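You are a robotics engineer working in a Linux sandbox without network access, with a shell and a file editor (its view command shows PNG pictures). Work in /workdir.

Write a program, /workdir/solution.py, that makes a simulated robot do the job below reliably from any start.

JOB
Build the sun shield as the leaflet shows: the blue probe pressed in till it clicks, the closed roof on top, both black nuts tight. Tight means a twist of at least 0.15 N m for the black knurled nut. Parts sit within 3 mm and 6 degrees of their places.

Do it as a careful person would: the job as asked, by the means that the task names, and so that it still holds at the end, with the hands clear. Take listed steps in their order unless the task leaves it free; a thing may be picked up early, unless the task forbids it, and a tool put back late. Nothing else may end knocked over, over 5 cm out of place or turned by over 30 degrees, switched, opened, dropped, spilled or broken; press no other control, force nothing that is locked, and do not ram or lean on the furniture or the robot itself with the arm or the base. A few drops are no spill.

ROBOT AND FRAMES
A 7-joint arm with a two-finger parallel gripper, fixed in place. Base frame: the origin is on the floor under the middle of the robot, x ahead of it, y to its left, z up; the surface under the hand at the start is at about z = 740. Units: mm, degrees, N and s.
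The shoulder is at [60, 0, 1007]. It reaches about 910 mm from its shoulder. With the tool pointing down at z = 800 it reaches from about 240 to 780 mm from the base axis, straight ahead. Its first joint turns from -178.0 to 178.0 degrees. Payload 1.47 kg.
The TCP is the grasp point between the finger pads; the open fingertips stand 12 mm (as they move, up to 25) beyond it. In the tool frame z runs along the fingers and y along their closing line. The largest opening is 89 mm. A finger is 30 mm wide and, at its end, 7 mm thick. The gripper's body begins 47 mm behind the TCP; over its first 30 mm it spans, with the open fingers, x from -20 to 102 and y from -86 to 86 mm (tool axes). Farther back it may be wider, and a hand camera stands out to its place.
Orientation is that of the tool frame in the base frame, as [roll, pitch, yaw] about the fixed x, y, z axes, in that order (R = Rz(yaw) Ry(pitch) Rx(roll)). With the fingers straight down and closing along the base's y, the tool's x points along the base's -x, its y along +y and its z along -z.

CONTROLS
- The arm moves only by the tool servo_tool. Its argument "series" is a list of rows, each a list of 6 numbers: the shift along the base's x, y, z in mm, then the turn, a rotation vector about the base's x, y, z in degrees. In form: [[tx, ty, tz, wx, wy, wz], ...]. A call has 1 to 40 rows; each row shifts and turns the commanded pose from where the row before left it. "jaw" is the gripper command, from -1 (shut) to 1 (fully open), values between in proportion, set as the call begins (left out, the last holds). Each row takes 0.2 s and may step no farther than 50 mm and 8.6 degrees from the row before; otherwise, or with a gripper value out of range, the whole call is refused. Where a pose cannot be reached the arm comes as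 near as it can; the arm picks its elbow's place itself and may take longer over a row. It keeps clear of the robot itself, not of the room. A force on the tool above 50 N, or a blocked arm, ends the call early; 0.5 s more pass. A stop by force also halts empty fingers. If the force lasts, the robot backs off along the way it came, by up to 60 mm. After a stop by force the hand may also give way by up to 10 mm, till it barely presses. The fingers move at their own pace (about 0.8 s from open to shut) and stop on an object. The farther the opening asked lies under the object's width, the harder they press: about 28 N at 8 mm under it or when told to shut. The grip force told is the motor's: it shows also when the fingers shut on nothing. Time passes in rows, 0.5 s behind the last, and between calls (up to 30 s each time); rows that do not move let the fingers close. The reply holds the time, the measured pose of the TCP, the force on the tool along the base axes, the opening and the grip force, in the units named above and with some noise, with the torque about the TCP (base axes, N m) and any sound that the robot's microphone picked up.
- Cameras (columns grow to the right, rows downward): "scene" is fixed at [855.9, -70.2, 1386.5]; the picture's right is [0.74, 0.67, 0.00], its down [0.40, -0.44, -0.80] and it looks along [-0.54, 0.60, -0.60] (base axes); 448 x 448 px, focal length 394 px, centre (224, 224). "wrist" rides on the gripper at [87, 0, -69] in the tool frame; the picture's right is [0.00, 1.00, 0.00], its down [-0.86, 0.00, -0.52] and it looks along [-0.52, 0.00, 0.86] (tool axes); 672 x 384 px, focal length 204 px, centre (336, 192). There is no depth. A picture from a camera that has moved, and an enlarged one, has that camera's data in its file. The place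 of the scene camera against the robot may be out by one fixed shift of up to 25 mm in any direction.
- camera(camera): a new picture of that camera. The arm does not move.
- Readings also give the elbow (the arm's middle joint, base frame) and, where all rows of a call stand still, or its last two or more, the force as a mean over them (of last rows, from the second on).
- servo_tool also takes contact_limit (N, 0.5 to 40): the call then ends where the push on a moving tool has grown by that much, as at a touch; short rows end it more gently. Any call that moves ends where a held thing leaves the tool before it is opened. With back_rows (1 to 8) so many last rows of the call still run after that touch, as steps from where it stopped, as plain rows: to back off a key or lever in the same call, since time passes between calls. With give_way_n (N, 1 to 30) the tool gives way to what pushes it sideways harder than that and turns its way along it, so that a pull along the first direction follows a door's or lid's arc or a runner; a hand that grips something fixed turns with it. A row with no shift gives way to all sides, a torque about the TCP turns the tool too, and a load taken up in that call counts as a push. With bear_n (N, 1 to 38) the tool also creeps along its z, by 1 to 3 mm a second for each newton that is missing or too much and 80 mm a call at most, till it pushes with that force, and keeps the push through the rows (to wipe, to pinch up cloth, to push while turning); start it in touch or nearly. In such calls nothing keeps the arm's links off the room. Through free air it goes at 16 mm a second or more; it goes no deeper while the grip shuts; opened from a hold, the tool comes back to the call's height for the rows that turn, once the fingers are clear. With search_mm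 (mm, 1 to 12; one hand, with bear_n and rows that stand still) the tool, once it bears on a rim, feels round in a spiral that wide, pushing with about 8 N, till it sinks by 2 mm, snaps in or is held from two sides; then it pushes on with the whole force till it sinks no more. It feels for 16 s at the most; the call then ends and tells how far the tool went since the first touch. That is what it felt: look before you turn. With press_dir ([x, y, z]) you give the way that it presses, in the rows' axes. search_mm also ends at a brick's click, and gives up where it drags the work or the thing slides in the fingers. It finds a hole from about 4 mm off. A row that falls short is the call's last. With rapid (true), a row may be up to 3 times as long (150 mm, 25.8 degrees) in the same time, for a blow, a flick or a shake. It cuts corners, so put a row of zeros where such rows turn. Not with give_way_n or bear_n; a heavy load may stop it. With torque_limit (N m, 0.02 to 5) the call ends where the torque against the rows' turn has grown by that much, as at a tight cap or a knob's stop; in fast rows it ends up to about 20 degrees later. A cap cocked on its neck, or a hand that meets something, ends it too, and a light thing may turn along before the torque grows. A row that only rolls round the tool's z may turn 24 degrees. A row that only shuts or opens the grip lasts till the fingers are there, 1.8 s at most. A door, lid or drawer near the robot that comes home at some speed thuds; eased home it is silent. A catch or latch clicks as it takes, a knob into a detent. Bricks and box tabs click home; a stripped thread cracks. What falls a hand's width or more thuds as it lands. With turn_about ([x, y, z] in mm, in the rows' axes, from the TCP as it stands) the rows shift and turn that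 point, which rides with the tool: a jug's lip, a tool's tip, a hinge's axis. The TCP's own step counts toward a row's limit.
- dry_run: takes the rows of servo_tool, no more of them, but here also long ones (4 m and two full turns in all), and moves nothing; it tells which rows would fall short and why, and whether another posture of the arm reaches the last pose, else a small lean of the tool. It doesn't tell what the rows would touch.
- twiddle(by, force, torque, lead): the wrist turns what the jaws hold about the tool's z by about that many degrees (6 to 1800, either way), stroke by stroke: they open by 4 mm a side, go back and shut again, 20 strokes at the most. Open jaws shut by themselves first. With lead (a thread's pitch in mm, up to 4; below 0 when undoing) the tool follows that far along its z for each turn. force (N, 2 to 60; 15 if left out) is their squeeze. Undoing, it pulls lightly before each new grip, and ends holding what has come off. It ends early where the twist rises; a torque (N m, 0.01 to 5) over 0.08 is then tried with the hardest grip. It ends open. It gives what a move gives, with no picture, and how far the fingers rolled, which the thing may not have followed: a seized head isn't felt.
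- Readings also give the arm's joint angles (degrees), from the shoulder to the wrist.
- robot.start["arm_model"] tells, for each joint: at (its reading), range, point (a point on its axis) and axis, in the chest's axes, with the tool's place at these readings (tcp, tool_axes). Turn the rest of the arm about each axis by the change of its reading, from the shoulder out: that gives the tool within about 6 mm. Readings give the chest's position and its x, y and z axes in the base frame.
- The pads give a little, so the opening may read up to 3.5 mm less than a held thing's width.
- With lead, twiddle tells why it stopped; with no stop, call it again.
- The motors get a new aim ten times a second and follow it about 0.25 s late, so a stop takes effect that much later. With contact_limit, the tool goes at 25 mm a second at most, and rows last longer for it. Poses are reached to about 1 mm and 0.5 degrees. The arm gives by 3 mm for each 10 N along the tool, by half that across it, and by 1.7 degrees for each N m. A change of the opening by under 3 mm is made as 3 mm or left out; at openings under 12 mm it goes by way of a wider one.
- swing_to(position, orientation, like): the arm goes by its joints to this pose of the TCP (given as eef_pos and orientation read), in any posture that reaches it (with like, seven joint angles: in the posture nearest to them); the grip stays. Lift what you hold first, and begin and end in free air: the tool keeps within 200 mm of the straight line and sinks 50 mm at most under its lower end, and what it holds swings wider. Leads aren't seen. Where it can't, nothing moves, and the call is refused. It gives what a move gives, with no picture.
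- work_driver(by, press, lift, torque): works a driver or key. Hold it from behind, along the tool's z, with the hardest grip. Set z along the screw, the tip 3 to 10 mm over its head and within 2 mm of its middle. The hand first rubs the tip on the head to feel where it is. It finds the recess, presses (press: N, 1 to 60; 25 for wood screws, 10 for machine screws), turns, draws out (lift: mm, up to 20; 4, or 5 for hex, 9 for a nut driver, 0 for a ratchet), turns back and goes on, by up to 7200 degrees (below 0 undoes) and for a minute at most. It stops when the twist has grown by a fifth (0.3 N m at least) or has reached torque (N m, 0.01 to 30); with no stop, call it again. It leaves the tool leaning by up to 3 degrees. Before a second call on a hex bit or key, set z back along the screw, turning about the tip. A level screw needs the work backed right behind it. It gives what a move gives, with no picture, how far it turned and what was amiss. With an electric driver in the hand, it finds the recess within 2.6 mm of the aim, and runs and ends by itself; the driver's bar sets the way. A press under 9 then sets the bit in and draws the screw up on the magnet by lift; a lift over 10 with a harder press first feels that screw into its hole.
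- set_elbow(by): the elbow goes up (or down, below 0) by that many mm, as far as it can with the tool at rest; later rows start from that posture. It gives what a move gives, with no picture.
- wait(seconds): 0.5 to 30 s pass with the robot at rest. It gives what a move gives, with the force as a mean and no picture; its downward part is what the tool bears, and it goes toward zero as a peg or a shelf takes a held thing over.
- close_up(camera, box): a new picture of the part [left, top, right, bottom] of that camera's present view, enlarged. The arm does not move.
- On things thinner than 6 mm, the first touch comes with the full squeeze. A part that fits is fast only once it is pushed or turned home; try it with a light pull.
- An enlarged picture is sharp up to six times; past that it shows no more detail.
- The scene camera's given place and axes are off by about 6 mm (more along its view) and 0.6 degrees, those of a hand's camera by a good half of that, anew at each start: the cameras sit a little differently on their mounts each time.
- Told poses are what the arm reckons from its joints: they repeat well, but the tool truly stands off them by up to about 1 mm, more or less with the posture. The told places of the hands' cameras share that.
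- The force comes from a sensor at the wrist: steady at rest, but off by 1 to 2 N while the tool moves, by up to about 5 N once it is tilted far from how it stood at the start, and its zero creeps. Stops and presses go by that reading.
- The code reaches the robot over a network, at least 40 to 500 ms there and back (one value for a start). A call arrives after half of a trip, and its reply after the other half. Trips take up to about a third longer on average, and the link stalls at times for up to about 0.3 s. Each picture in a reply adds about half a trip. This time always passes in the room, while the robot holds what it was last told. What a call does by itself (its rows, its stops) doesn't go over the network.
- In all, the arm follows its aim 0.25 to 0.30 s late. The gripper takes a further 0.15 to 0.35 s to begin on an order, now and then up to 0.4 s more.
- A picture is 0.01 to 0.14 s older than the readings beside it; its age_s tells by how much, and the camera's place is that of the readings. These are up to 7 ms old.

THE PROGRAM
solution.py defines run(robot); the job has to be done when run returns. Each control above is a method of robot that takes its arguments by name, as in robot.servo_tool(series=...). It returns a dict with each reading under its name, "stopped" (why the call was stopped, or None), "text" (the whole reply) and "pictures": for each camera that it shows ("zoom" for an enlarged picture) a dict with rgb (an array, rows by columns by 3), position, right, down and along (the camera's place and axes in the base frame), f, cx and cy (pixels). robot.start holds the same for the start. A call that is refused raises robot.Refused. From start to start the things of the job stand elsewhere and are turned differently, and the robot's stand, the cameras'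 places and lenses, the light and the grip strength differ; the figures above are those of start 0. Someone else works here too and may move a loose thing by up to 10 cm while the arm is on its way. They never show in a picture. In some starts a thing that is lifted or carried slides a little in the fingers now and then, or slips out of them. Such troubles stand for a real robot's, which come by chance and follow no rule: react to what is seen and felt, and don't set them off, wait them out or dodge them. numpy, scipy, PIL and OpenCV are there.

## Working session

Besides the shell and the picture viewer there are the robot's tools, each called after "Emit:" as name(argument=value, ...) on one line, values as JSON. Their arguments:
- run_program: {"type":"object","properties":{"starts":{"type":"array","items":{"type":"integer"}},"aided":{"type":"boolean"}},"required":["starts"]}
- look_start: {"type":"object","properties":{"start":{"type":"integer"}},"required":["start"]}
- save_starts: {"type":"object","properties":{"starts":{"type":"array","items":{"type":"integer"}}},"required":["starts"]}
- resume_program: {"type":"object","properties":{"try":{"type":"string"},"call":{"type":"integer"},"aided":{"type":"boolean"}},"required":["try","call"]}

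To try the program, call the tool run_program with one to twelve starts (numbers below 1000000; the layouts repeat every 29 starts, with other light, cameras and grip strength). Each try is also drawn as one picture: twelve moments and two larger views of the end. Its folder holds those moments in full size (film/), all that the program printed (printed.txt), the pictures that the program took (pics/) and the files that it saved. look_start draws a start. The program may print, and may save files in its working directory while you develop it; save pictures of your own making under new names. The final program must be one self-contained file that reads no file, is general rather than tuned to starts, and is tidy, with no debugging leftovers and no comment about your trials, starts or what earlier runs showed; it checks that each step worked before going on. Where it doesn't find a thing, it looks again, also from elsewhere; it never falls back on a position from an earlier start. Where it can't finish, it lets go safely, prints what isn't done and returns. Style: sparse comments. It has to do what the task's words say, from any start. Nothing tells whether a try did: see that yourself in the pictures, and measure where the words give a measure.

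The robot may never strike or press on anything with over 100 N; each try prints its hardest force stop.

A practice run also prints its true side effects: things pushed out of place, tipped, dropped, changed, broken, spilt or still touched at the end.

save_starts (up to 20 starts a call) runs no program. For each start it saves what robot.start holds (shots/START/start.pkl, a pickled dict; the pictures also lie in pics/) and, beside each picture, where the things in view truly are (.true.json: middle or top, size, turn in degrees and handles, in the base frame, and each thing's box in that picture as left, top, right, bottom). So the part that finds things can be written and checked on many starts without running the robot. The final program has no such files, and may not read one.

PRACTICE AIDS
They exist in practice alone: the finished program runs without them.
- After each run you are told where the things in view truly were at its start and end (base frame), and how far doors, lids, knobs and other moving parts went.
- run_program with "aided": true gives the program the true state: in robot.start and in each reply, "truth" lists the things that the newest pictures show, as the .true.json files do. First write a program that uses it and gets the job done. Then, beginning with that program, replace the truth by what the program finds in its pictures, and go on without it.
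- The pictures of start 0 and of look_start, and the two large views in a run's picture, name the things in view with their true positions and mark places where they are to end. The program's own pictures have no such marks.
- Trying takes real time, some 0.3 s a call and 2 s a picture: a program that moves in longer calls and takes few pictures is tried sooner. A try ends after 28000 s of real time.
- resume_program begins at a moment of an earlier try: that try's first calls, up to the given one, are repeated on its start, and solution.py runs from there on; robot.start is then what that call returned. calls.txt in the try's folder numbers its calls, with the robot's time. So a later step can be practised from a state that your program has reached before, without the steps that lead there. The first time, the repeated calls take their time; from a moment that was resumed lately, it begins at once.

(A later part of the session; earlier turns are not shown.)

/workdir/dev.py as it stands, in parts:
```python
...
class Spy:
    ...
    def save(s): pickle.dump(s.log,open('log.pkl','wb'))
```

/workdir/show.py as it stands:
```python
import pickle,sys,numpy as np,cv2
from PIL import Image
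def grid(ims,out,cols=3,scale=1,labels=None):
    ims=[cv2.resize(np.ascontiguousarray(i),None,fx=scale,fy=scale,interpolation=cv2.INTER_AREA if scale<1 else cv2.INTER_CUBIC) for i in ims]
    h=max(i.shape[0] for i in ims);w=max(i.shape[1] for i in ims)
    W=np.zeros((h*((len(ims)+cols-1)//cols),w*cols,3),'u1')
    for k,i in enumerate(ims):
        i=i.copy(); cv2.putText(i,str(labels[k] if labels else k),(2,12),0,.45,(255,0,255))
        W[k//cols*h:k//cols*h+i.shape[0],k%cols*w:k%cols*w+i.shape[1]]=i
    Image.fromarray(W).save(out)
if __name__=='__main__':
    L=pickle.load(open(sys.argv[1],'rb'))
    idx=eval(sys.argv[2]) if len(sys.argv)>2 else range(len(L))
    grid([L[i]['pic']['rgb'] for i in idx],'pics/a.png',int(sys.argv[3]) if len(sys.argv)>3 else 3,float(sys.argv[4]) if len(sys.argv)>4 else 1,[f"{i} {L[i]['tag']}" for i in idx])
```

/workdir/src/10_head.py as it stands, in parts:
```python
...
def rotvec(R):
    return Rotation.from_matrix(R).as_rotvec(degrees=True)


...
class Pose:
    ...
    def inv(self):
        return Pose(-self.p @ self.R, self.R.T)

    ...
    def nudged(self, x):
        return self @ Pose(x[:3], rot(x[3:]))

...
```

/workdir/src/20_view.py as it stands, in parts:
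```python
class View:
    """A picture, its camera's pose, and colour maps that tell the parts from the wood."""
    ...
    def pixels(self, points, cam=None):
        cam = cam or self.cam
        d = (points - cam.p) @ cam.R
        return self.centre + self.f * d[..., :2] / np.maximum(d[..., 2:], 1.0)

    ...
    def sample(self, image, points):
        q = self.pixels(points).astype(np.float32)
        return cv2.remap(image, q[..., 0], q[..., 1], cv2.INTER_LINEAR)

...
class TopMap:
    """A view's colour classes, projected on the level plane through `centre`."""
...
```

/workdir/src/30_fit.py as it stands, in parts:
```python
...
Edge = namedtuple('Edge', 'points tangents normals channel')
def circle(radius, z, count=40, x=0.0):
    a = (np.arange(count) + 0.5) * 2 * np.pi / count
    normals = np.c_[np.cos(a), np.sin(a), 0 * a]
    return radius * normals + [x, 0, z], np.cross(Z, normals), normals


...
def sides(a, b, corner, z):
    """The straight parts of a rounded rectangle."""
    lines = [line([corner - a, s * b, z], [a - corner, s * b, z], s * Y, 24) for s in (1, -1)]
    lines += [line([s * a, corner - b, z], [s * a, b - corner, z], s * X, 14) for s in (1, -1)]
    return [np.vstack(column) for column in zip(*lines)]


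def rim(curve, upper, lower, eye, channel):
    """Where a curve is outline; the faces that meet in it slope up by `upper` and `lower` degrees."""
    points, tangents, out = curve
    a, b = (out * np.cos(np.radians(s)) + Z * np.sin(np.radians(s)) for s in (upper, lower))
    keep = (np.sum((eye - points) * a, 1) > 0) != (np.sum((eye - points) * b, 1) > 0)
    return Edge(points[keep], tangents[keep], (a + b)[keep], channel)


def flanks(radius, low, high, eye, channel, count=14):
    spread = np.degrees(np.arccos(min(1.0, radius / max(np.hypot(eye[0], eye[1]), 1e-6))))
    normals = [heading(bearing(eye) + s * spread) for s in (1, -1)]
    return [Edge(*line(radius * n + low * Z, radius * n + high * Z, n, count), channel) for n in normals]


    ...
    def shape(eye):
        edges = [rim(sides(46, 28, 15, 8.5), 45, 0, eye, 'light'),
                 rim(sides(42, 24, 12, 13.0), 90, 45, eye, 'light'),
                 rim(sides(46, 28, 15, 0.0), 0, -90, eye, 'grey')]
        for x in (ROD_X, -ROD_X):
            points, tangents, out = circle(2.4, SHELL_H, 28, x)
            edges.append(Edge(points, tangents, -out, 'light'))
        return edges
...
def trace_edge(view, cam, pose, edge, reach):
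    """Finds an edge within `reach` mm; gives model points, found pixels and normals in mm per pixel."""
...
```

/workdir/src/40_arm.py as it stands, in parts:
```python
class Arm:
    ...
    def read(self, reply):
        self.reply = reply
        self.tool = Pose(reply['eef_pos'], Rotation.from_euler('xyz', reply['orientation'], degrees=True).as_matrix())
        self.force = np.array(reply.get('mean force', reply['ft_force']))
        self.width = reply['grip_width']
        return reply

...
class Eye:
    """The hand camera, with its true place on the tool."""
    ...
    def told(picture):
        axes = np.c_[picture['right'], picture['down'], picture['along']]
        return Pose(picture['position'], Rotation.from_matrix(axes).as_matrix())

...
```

Emit:
run_program(starts=[2,10], aided=true)

```text
start 2: the program ran to its end; ended at 137 s after 103 calls; force stops 0; side effects: none; picture: runs/009_start2/film.png
truly, at the start (base frame, mm): white louvre ring middle [140.0, 420.0, 749.0], turned 149.0 degrees; white louvre ring middle [180.0, 601.0, 749.0], turned 70.0 degrees; white louvre ring middle [450.0, 487.0, 749.0], turned 133.0 degrees; white shield roof middle [214.0, 306.0, 749.0], turned 105.0 degrees; blue air probe middle [458.0, 304.0, 747.0], turned 105.0 degrees; black knurled nut middle [224.0, 503.0, 747.0], turned -131.0 degrees; black knurled nut middle [397.0, 223.0, 747.0], turned -155.0 degrees; wooden probe holder middle [327.0, 260.0, 747.0], turned -45.0 degrees; shield stand middle [313.0, 423.0, 805.0], turned -45.0 degrees
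truly, at the end (base frame, mm): white louvre ring middle [140.0, 420.0, 749.0], turned 149.0 degrees; white louvre ring middle [180.0, 601.0, 749.0], turned 70.0 degrees; white louvre ring middle [450.0, 487.0, 749.0], turned 133.0 degrees; white shield roof middle [214.0, 306.0, 749.0], turned 105.0 degrees; blue air probe middle [458.0, 304.0, 747.0], turned 105.0 degrees; black knurled nut middle [224.0, 503.0, 747.0], turned -131.0 degrees; black knurled nut middle [397.0, 223.0, 747.0], turned -155.0 degrees; wooden probe holder middle [327.0, 260.0, 747.0], turned -45.0 degrees; shield stand middle [313.0, 423.0, 805.0], turned -45.0 degrees; shield leaflet middle [550.0, 691.0, 873.0], turned -46.0 degrees
43.4 calibrate [ 0.12 -1.26 -2.99  0.22  0.48 -0.09  1.39  5.93  0.42 -0.05] 0.869811320754717 3
43.4 stand [312.28 423.11 740.42] -45.04633547048807
[('ring', array([180.28, 601.11, 740.42]), np.float32(1.0)), ('ring', array([448.28, 487.11, 740.42]), np.float32(1.0)), ('ring', array([140.28, 421.11, 740.42]), np.float32(1.0)), ('roof', array([214.28, 307.11, 740.42]), np.float32(0.99)), ('nut', array([224.28, 503.11, 740.42]), np.float32(1.0)), ('nut', array([397.28, 222.11, 740.42]), np.float32(0.99)), ('probe', array([459.28, 299.11, 747.92]), np.float32(0.91))]

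start 10: the program ran to its end; ended at 135 s after 107 calls; force stops 0; side effects: none; picture: runs/009_start10/film.png
truly, at the start (base frame, mm): white louvre ring middle [203.0, 457.0, 749.0], turned 141.0 degrees; white louvre ring middle [244.0, 309.0, 749.0], turned 92.0 degrees; white louvre ring middle [340.0, 551.0, 749.0], turned -131.0 degrees; white shield roof middle [449.0, 480.0, 749.0], turned 126.0 degrees; blue air probe middle [447.0, 260.0, 747.0], turned 140.0 degrees; black knurled nut middle [509.0, 318.0, 747.0], turned -101.0 degrees; black knurled nut middle [460.0, 338.0, 747.0], turned 143.0 degrees; shield stand middle [348.0, 387.0, 805.0], turned -45.0 degrees; wooden probe holder middle [362.0, 225.0, 747.0], turned -45.0 degrees; scrap tray middle [258.0, 718.0, 754.0], turned -45.0 degrees
truly, at the end (base frame, mm): white louvre ring middle [203.0, 457.0, 749.0], turned 141.0 degrees; white louvre ring middle [244.0, 309.0, 749.0], turned 92.0 degrees; white louvre ring middle [340.0, 551.0, 749.0], turned -131.0 degrees; white shield roof middle [449.0, 480.0, 749.0], turned 126.0 degrees; blue air probe middle [447.0, 260.0, 747.0], turned 140.0 degrees; black knurled nut middle [553.0, 360.0, 747.0], turned -100.0 degrees; black knurled nut middle [460.0, 338.0, 747.0], turned 143.0 degrees; wooden probe holder middle [362.0, 225.0, 747.0], turned -45.0 degrees; shield stand middle [348.0, 387.0, 805.0], turned -45.0 degrees; shield leaflet middle [616.0, 665.0, 873.0], turned -45.0 degrees
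41.0 calibrate [-0.4   1.76 -4.    0.11 -0.27 -0.11 -0.8   2.49  0.4   0.08] 0.8663594470046083 2
41.0 stand [348.2  387.23 740.4 ] -44.92430917445392
[('roof', array([448.2 , 481.23, 740.4 ]), np.float32(1.0)), ('ring', array([204.2 , 457.23, 740.4 ]), np.float32(1.0)), ('ring', array([340.2 , 551.23, 740.4 ]), np.float32(1.0)), ('ring', array([244.2 , 309.23, 740.4 ]), np.float32(1.0)), ('nut', array([510.2 , 317.23, 740.4 ]), np.float32(0.99)), ('nut', array([461.2 , 337.23, 740.4 ]), np.float32(0.97)), ('nut', array([276.2 , 226.23, 740.4 ]), np.float32(0.66)), ('probe', array([451.2 , 257.23, 747.9 ]), np.float32(0.91))]
```

```bash
cd /workdir && python3 - <<'EOF'
import pickle
for s in (2,10):
    L=pickle.load(open(f'runs/009_start{s}/log.pkl','rb'))
    print([(i,l['tag']) for i,l in enumerate(L) if 'guess' in l])
EOF
python3 show.py runs/009_start2/log.pkl "[i for i,l in enumerate(L) if l['tag'] in ('ring','roof')]" 2 1
```

```text
[(15, 'ring'), (16, 'ring'), (17, 'ring'), (18, 'ring'), (19, 'roof'), (20, 'roof'), (21, 'roof'), (22, 'nut'), (23, 'nut'), (24, 'nut'), (25, 'nut'), (26, 'probe'), (27, 'probe'), (28, 'probe'), (29, 'probe')]
[(15, 'ring'), (16, 'ring'), (17, 'ring'), (18, 'ring'), (19, 'roof'), (20, 'roof'), (21, 'roof'), (22, 'roof'), (23, 'nut'), (24, 'nut'), (25, 'nut'), (26, 'nut'), (27, 'probe'), (28, 'probe'), (29, 'probe'), (30, 'probe')]
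```

View /workdir/pics/a.png

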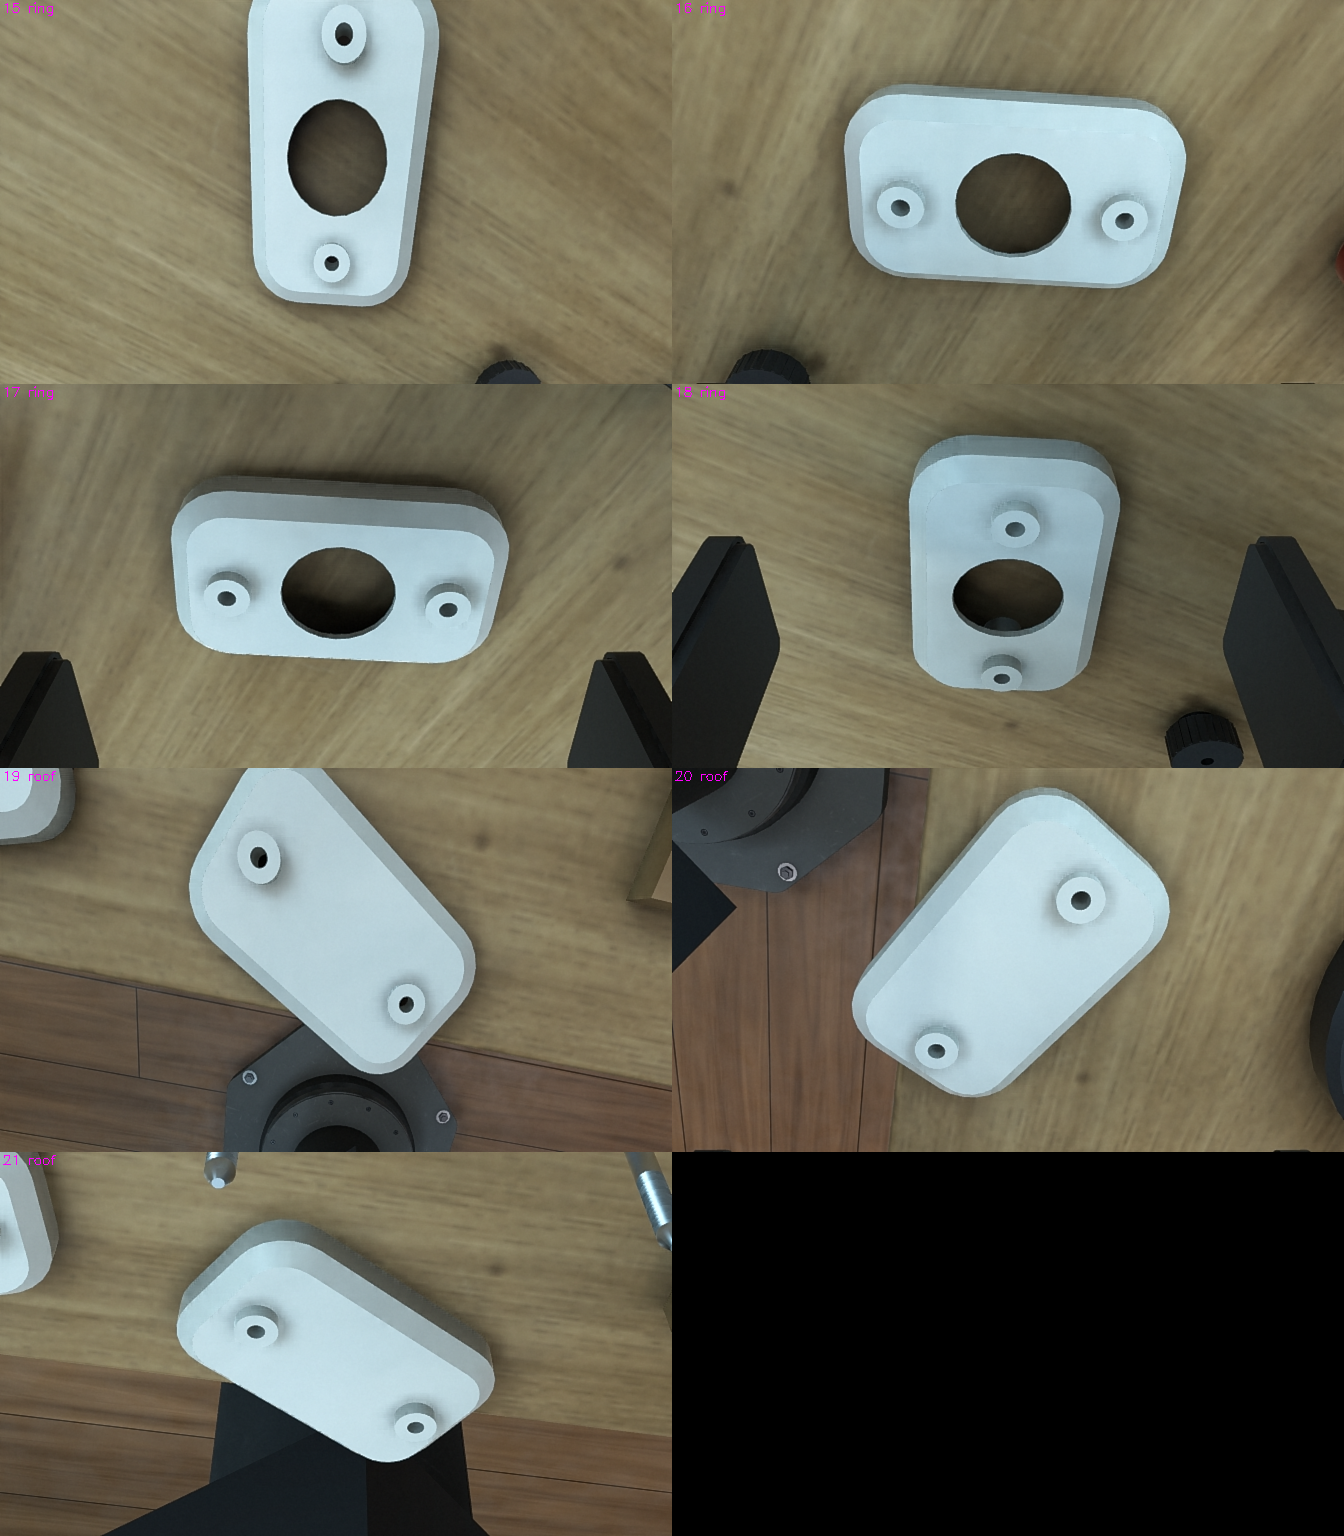

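```bash
cd /workdir && python3 show.py runs/009_start2/log.pkl "[i for i,l in enumerate(L) if l['tag'] in ('nut','probe')]" 2 1
```

```text
(no output)
```

View /workdir/pics/a.png

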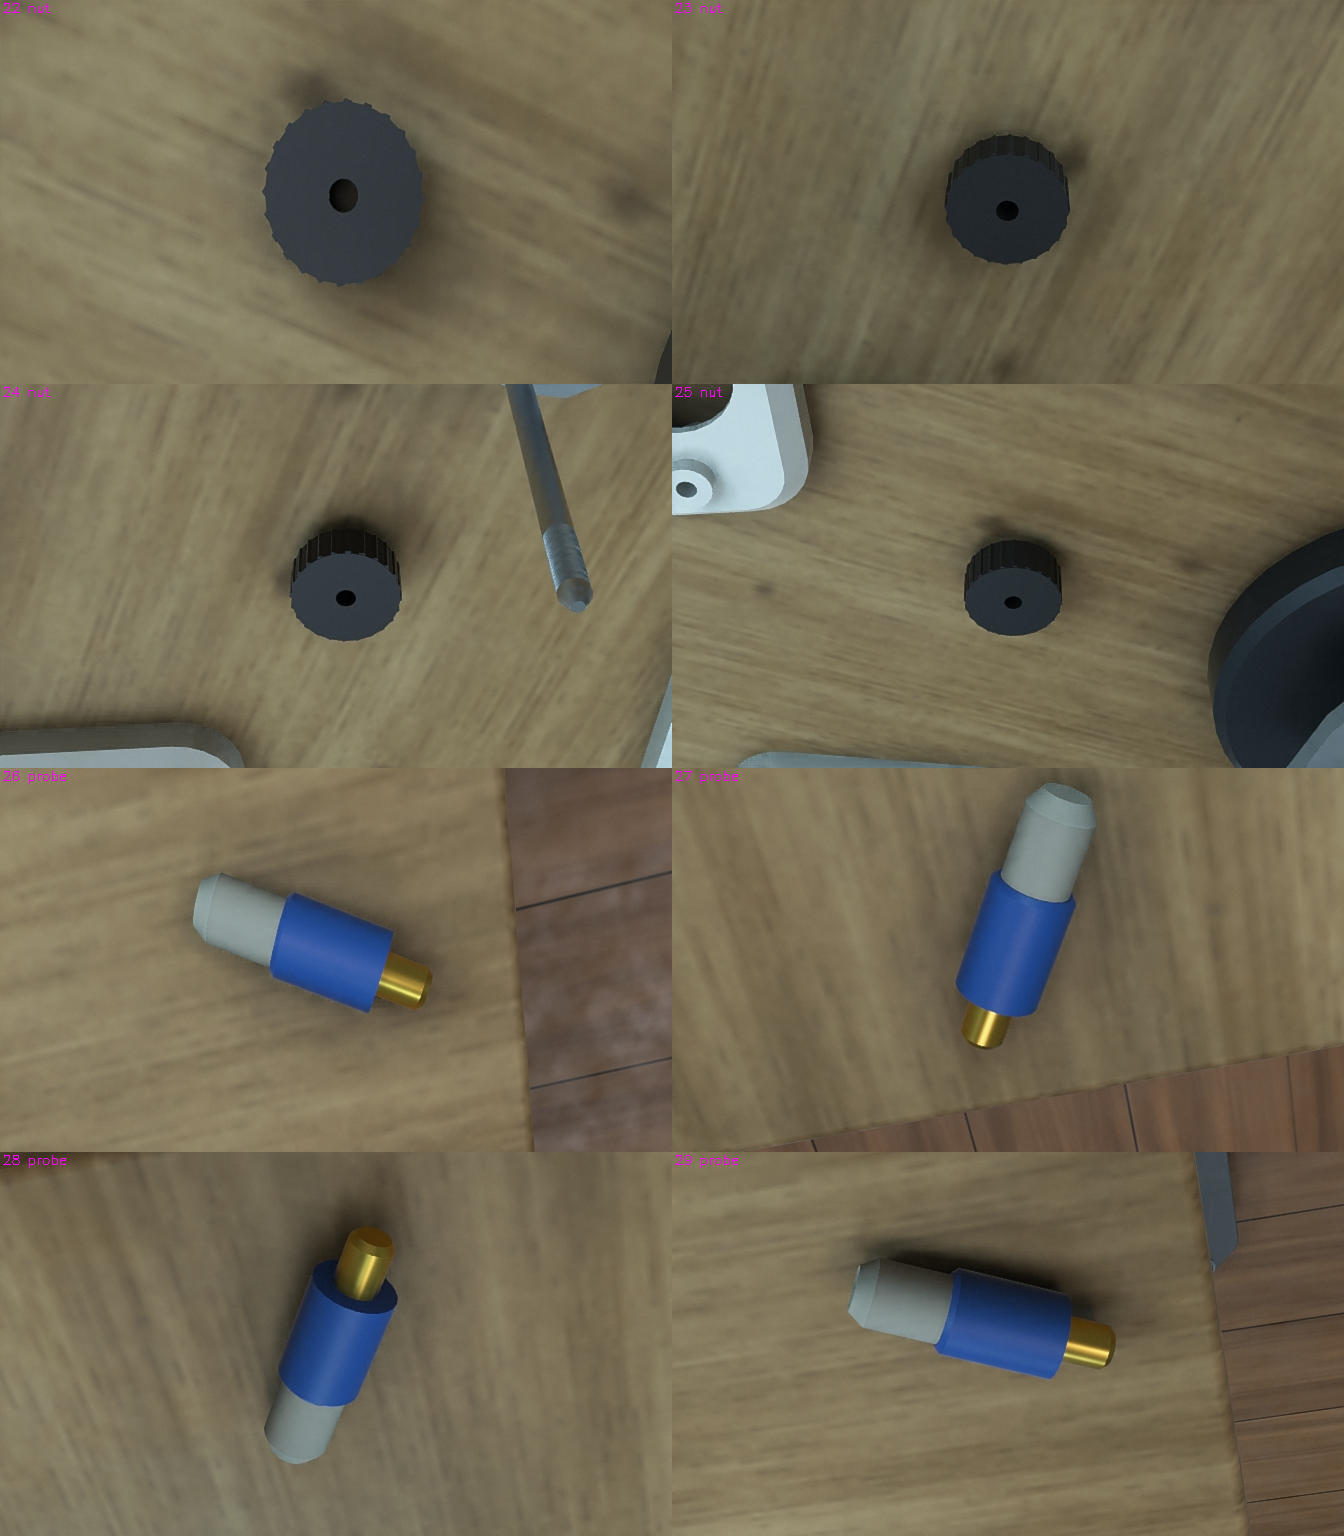

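```bash
cd /workdir && cat > devlib.py <<'EOF'
import pickle,json,glob,sys
exec(''.join(open(f).read() for f in sorted(glob.glob('/workdir/src/[1-8]*.py'))))
from show import grid
np.set_printoptions(precision=2,suppress=True,linewidth=200)
def load(run): return pickle.load(open(f'/workdir/runs/{run}/log.pkl','rb'))
def mkview(l):
    tool=Eye.told(l['pic'])@Pose(*l['told']).inv()
    v=View(l['pic'],tool@Pose(*l['mount'])); v.tool=tool; return v
def overlay(v,pose,shape,im=None,col=(255,0,0),up=1):
    if im is None: im=cv2.resize(v.rgb.astype('u1'),None,fx=up,fy=up,interpolation=cv2.INTER_CUBIC)
    for e in shape(pose.inv()(v.cam.p)):
        if len(e.points):
            for q in (v.pixels(pose(e.points))+.5)*up-.5: cv2.circle(im,(int(q[0]*16),int(q[1]*16)),16,col,-1,cv2.LINE_AA,4)
    return im
EOF
cat > t_ident.py <<'EOF'
from devlib import *
def ident(objs,mk,par,free,slack,reaches=(4,2,1,.7,.5,.5)):
    names=list(par); th0=np.array([par[n] for n in names],float); th=th0.copy()
    poses=[p for _,p in objs]
    for reach in reaches:
        data=[]
        for k,(views,_) in enumerate(objs):
            for v in views:
                eye=poses[k].inv()(v.cam.p); E=mk(eye,**dict(zip(names,th)))
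                J=[]
                for j in range(len(th)):
                    t=th.copy(); t[j]+=1e-6; E2=mk(eye,**dict(zip(names,t)))
                    J.append([(b.points-a.points)/1e-6 for a,b in zip(E,E2)])
                for i,e in enumerate(E):
                    if not len(e.points): continue
                    pts,found,ac=trace_edge(v,v.cam,poses[k],e,reach)
                    if not len(pts): continue
                    idx=[np.argmin(np.linalg.norm(e.points-p,axis=1)) for p in pts]
                    data.append((k,v,pts,found,ac,np.array([J[j][i][idx] for j in range(len(th))]),i))
        def P(x,k):
            y=np.zeros(6); y[free]=x[len(th)+k*len(free):][:len(free)]; return poses[k].nudged(y)
        def res(x): return np.concatenate([np.sum((v.pixels(P(x,k)(pts+np.tensordot(x[:len(th)],J,1)))-f)*ac,1) for k,v,pts,f,ac,J,i in data])
        soft=max(reach/5,.12)
        x=least_squares(lambda x:np.r_[np.sign(res(x))*soft*np.sqrt(np.log1p((res(x)/soft)**2)),(th+x[:len(th)]-th0)*.05,x[len(th):]*.01],np.zeros(len(th)+len(objs)*len(free)),max_nfev=15).x
        r=res(x); poses=[P(x,k) for k in range(len(objs))]; th=th+x[:len(th)]
    ids=np.concatenate([[i]*len(pts) for k,v,pts,f,ac,J,i in data])
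    print({n:round(t,2) for n,t in zip(names,th)},'med',np.median(abs(r)).round(3),[(i,(ids==i).sum(),np.median(abs(r[ids==i])).round(2)) for i in np.unique(ids)])
    for p in poses: print('  ',p.p,rotvec(p.R))
    grid([overlay(v,p,lambda eye:mk(eye,**dict(zip(names,th)))) for (vs,_),p in zip(objs,poses) for v in vs][:8],'pics/a.png',2)
def objects(kinds):
    out=[]
    for run in ('009_start2','009_start10'):
        L=load(run)
        for kind in kinds:
            ls=[l for l in L if l['tag']==kind]
            out.append(([mkview(l) for l in ls],Pose(*ls[0]['guess'])))
    return out
def hole(r,z,x,ch):
    p,t,o=circle(r,z,28,x); return Edge(p,t,-o,ch)
if sys.argv[1]=='shell':
    def mk(eye,a,b,hs,a2,b2,ht,z0,hr,hb):
        return [rim(sides(a,b,16,hs),50,0,eye,'light'),rim(sides(a2,b2,13,ht),90,50,eye,'light'),rim(sides(a,b,16,z0),0,-90,eye,'grey'),hole(hr,hb,30,'light'),hole(hr,hb,-30,'light')]
    ident(objects(['ring','roof']),mk,dict(a=46,b=28,hs=8.5,a2=42,b2=24,ht=13,z0=0,hr=2.4,hb=18),[0,1,5],None)
if sys.argv[1]=='ring':
    def mk(eye,a,b,hs,hr,hb,R,ht):
        return [rim(sides(a,b,16,hs),50,0,eye,'light'),hole(hr,hb,30,'light'),hole(hr,hb,-30,'light'),hole(R,ht,0,'light')]
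    ident(objects(['ring']),mk,dict(a=46,b=28,hs=8.5,hr=2.4,hb=18,R=15,ht=13),[0,1,5],None)
if sys.argv[1]=='nut':
    def mk(eye,R,h,z0,r):
        return [rim(circle(R,h,60),90,0,eye,'dark'),rim(circle(R,z0,60),0,-90,eye,'dark'),hole(r,h,0,'light')]+flanks(R,2,11,eye,'dark')
    ident(objects(['nut']),mk,dict(R=11.3,h=14,z0=0,r=2),[0,1],None)
if sys.argv[1]=='probe':
    def mk(eye,R,hb,rc,rg,zg,zt,rt,zc):
        return (flanks(R,-9,8,eye,'blue')+flanks(rc,14,21,eye,'grey',10)+flanks(rg,-17,-13,eye,'gold',6)+[rim(circle(R,-hb),0,-90,eye,'blue'),rim(circle(R,hb),90,0,eye,'blue'),rim(circle(rt,zt),90,30,eye,'grey'),rim(circle(rc,zc),30,0,eye,'grey'),rim(circle(2.9,zg),-45,-90,eye,'gold')])
    objs=objects(['probe'])
    for vs,_ in objs:
        for v in vs: v.channels['gold']=v.rgb[...,0]-2*v.rgb[...,2]
    ident(objs,mk,dict(R=7.5,hb=10.5,rc=6.3,rg=3.8,zg=-20,zt=27,rt=4.3,zc=23.5),[0,1,2,3,4],None,(6,4,2,1,.7,.5))
EOF
python3 t_ident.py ring; python3 t_ident.py shell; cp pics/a.png pics/b.png; python3 t_ident.py nut; python3 t_ident.py probe
```

```text
{'a': np.float64(46.09), 'b': np.float64(27.99), 'hs': np.float64(9.1), 'hr': np.float64(2.43), 'hb': np.float64(18.13), 'R': np.float64(15.73), 'ht': np.float64(14.08)} med 0.117 [(np.int64(0), np.int64(418), np.float64(0.11)), (np.int64(1), np.int64(224), np.float64(0.12)), (np.int64(2), np.int64(224), np.float64(0.13)), (np.int64(3), np.int64(223), np.float64(0.11))]
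   [179.61 601.91 740.42] [ 0.    0.   69.84]
   [203.26 456.92 740.4 ] [  0.     0.   -39.34]
{'a': np.float64(46.11), 'b': np.float64(28.06), 'hs': np.float64(8.98), 'a2': np.float64(42.03), 'b2': np.float64(24.2), 'ht': np.float64(13.24), 'z0': np.float64(0.06), 'hr': np.float64(2.43), 'hb': np.float64(18.12)} med 0.103 [(np.int64(0), np.int64(773), np.float64(0.12)), (np.int64(1), np.int64(62), np.float64(0.01)), (np.int64(2), np.int64(278), np.float64(0.09)), (np.int64(3), np.int64(420), np.float64(0.08)), (np.int64(4), np.int64(420), np.float64(0.12))]
   [179.62 601.87 740.42] [ 0.    0.   69.85]
   [213.17 306.64 740.42] [  0.     0.   -75.43]
   [203.25 456.89 740.4 ] [  0.     0.   -39.33]
   [449.46 480.   740.4 ] [  0.    0.  -53.6]
{'R': np.float64(12.62), 'h': np.float64(13.96), 'z0': np.float64(4.28), 'r': np.float64(2.27)} med 0.116 [(np.int64(0), np.int64(255), np.float64(0.13)), (np.int64(1), np.int64(116), np.float64(0.11)), (np.int64(2), np.int64(168), np.float64(0.09)), (np.int64(3), np.int64(59), np.float64(0.29)), (np.int64(4), np.int64(56), np.float64(0.08))]
   [223.78 503.06 740.42] [0. 0. 0.]
   [509.09 317.92 740.4 ] [0. 0. 0.]
{'R': np.float64(7.44), 'hb': np.float64(10.06), 'rc': np.float64(6.05), 'rg': np.float64(3.86), 'zg': np.float64(-20.06), 'zt': np.float64(27.05), 'rt': np.float64(3.81), 'zc': np.float64(23.6)} med 0.075 [(np.int64(0), np.int64(112), np.float64(0.09)), (np.int64(1), np.int64(112), np.float64(0.07)), (np.int64(2), np.int64(65), np.float64(0.09)), (np.int64(3), np.int64(77), np.float64(0.05)), (np.int64(4), np.int64(45), np.float64(0.08)), (np.int64(5), np.int64(45), np.float64(0.07)), (np.int64(6), np.int64(142), np.float64(0.07)), (np.int64(7), np.int64(129), np.float64(0.18)), (np.int64(8), np.int64(134), np.float64(0.06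)), (np.int64(9), np.int64(24), np.float64(0.04)), (np.int64(10), np.int64(120), np.float64(0.07))]
   [458.52 301.37 748.22] [-80.11  61.56  80.14]
   [450.18 257.8  748.27] [-104.55   37.46  104.4 ]
```

View /workdir/pics/a.png

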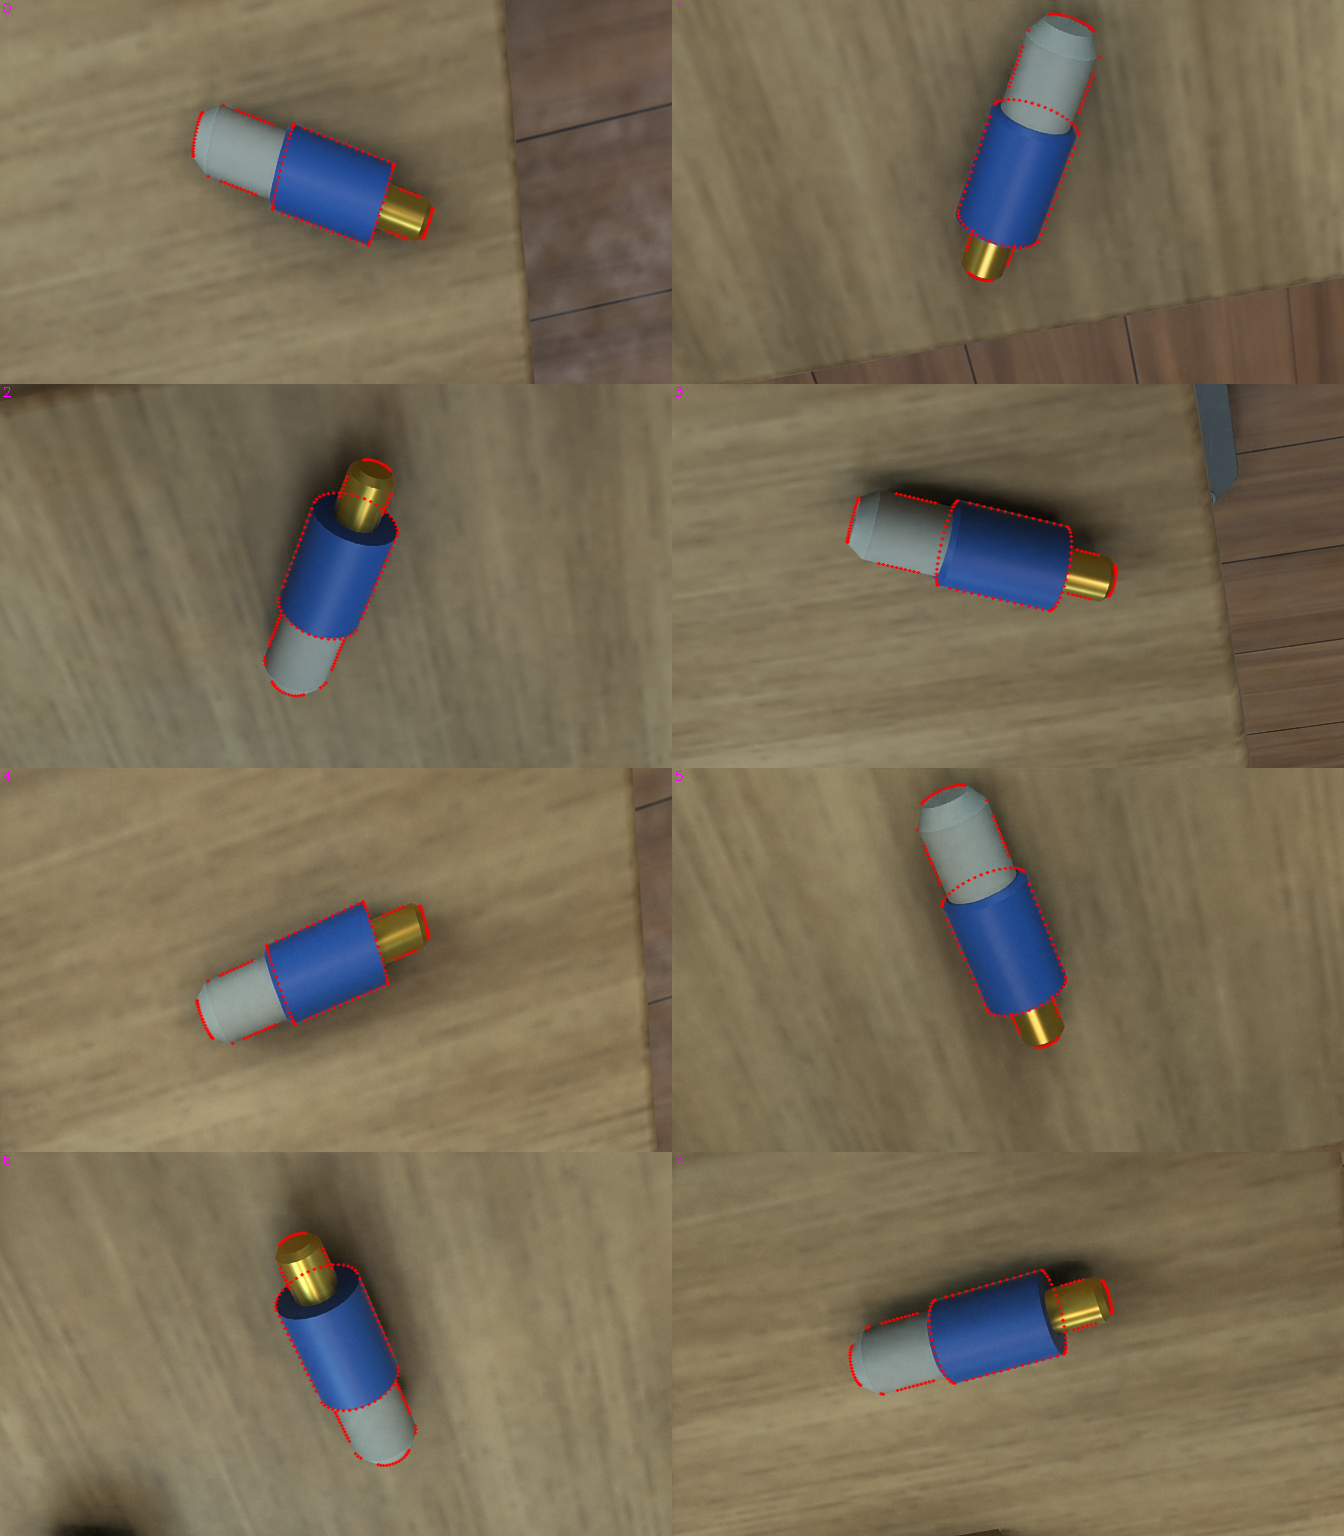

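```bash
cd /workdir && python3 t_ident.py nut >/dev/null; python3 -c "
from PIL import Image
im=Image.open('pics/a.png'); w,h=im.size
W=Image.new('RGB',(1280,560))
for k in range(8):
    x=(k%2)*672+336; y=(k//2)*384+192
    W.paste(im.crop((x-120,y-105,x+120,y+105)).resize((320,280)),((k%4)*320,(k//4)*280))
W.save('pics/a.png')"
```

```text
(no output)
```

View /workdir/pics/a.png

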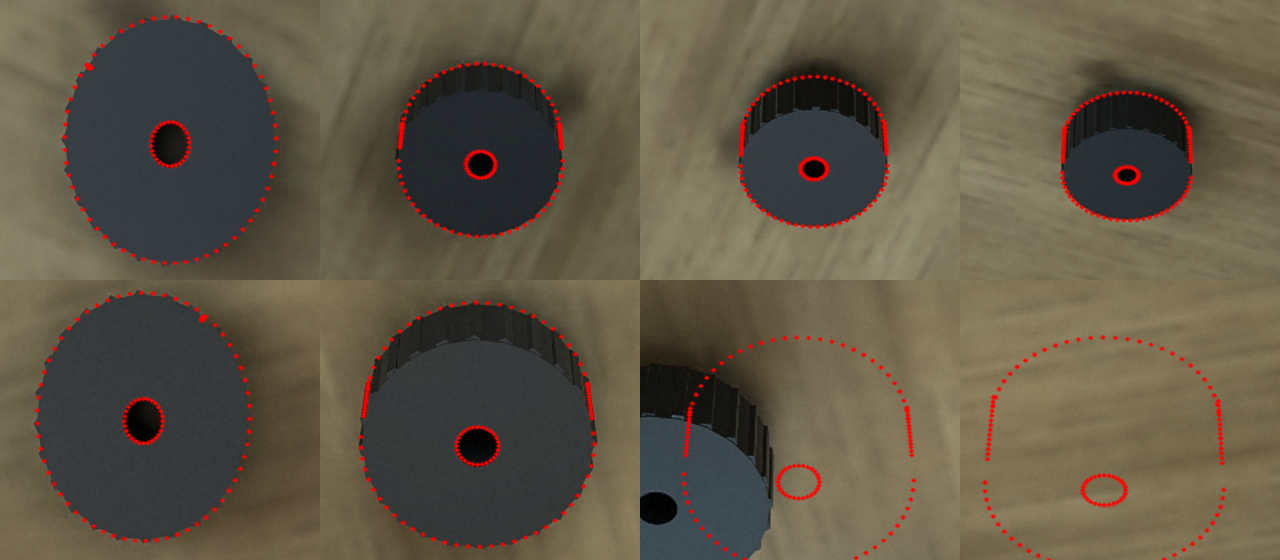

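```bash
cd /workdir && cat > t_h.py <<'EOF'
from devlib import *
ims=[]
for run in ('009_start2','009_start10','008_start3','008_start8'):
    L=load(run); l=[l for l in L if 'run' in l['tag']][0]; v=mkview(l)
    S=np.array([t['centre'] for t in l['truth']['things'] if t['name']=='shield stand'][0] if isinstance(l['truth'],dict) else [t['centre'] for t in l['truth'] if t['name']=='shield stand'][0]); S[2]=740
    ims.append(v.rgb.astype('u1'))
    top=TopMap(v,S,383,2.0)
    a=v.sample(v.rgb,top.points).astype('u1')[::-1]
    ims.append(a)
grid(ims,'pics/a.png',2)
EOF
python3 t_h.py
```

```text
(no output)
```

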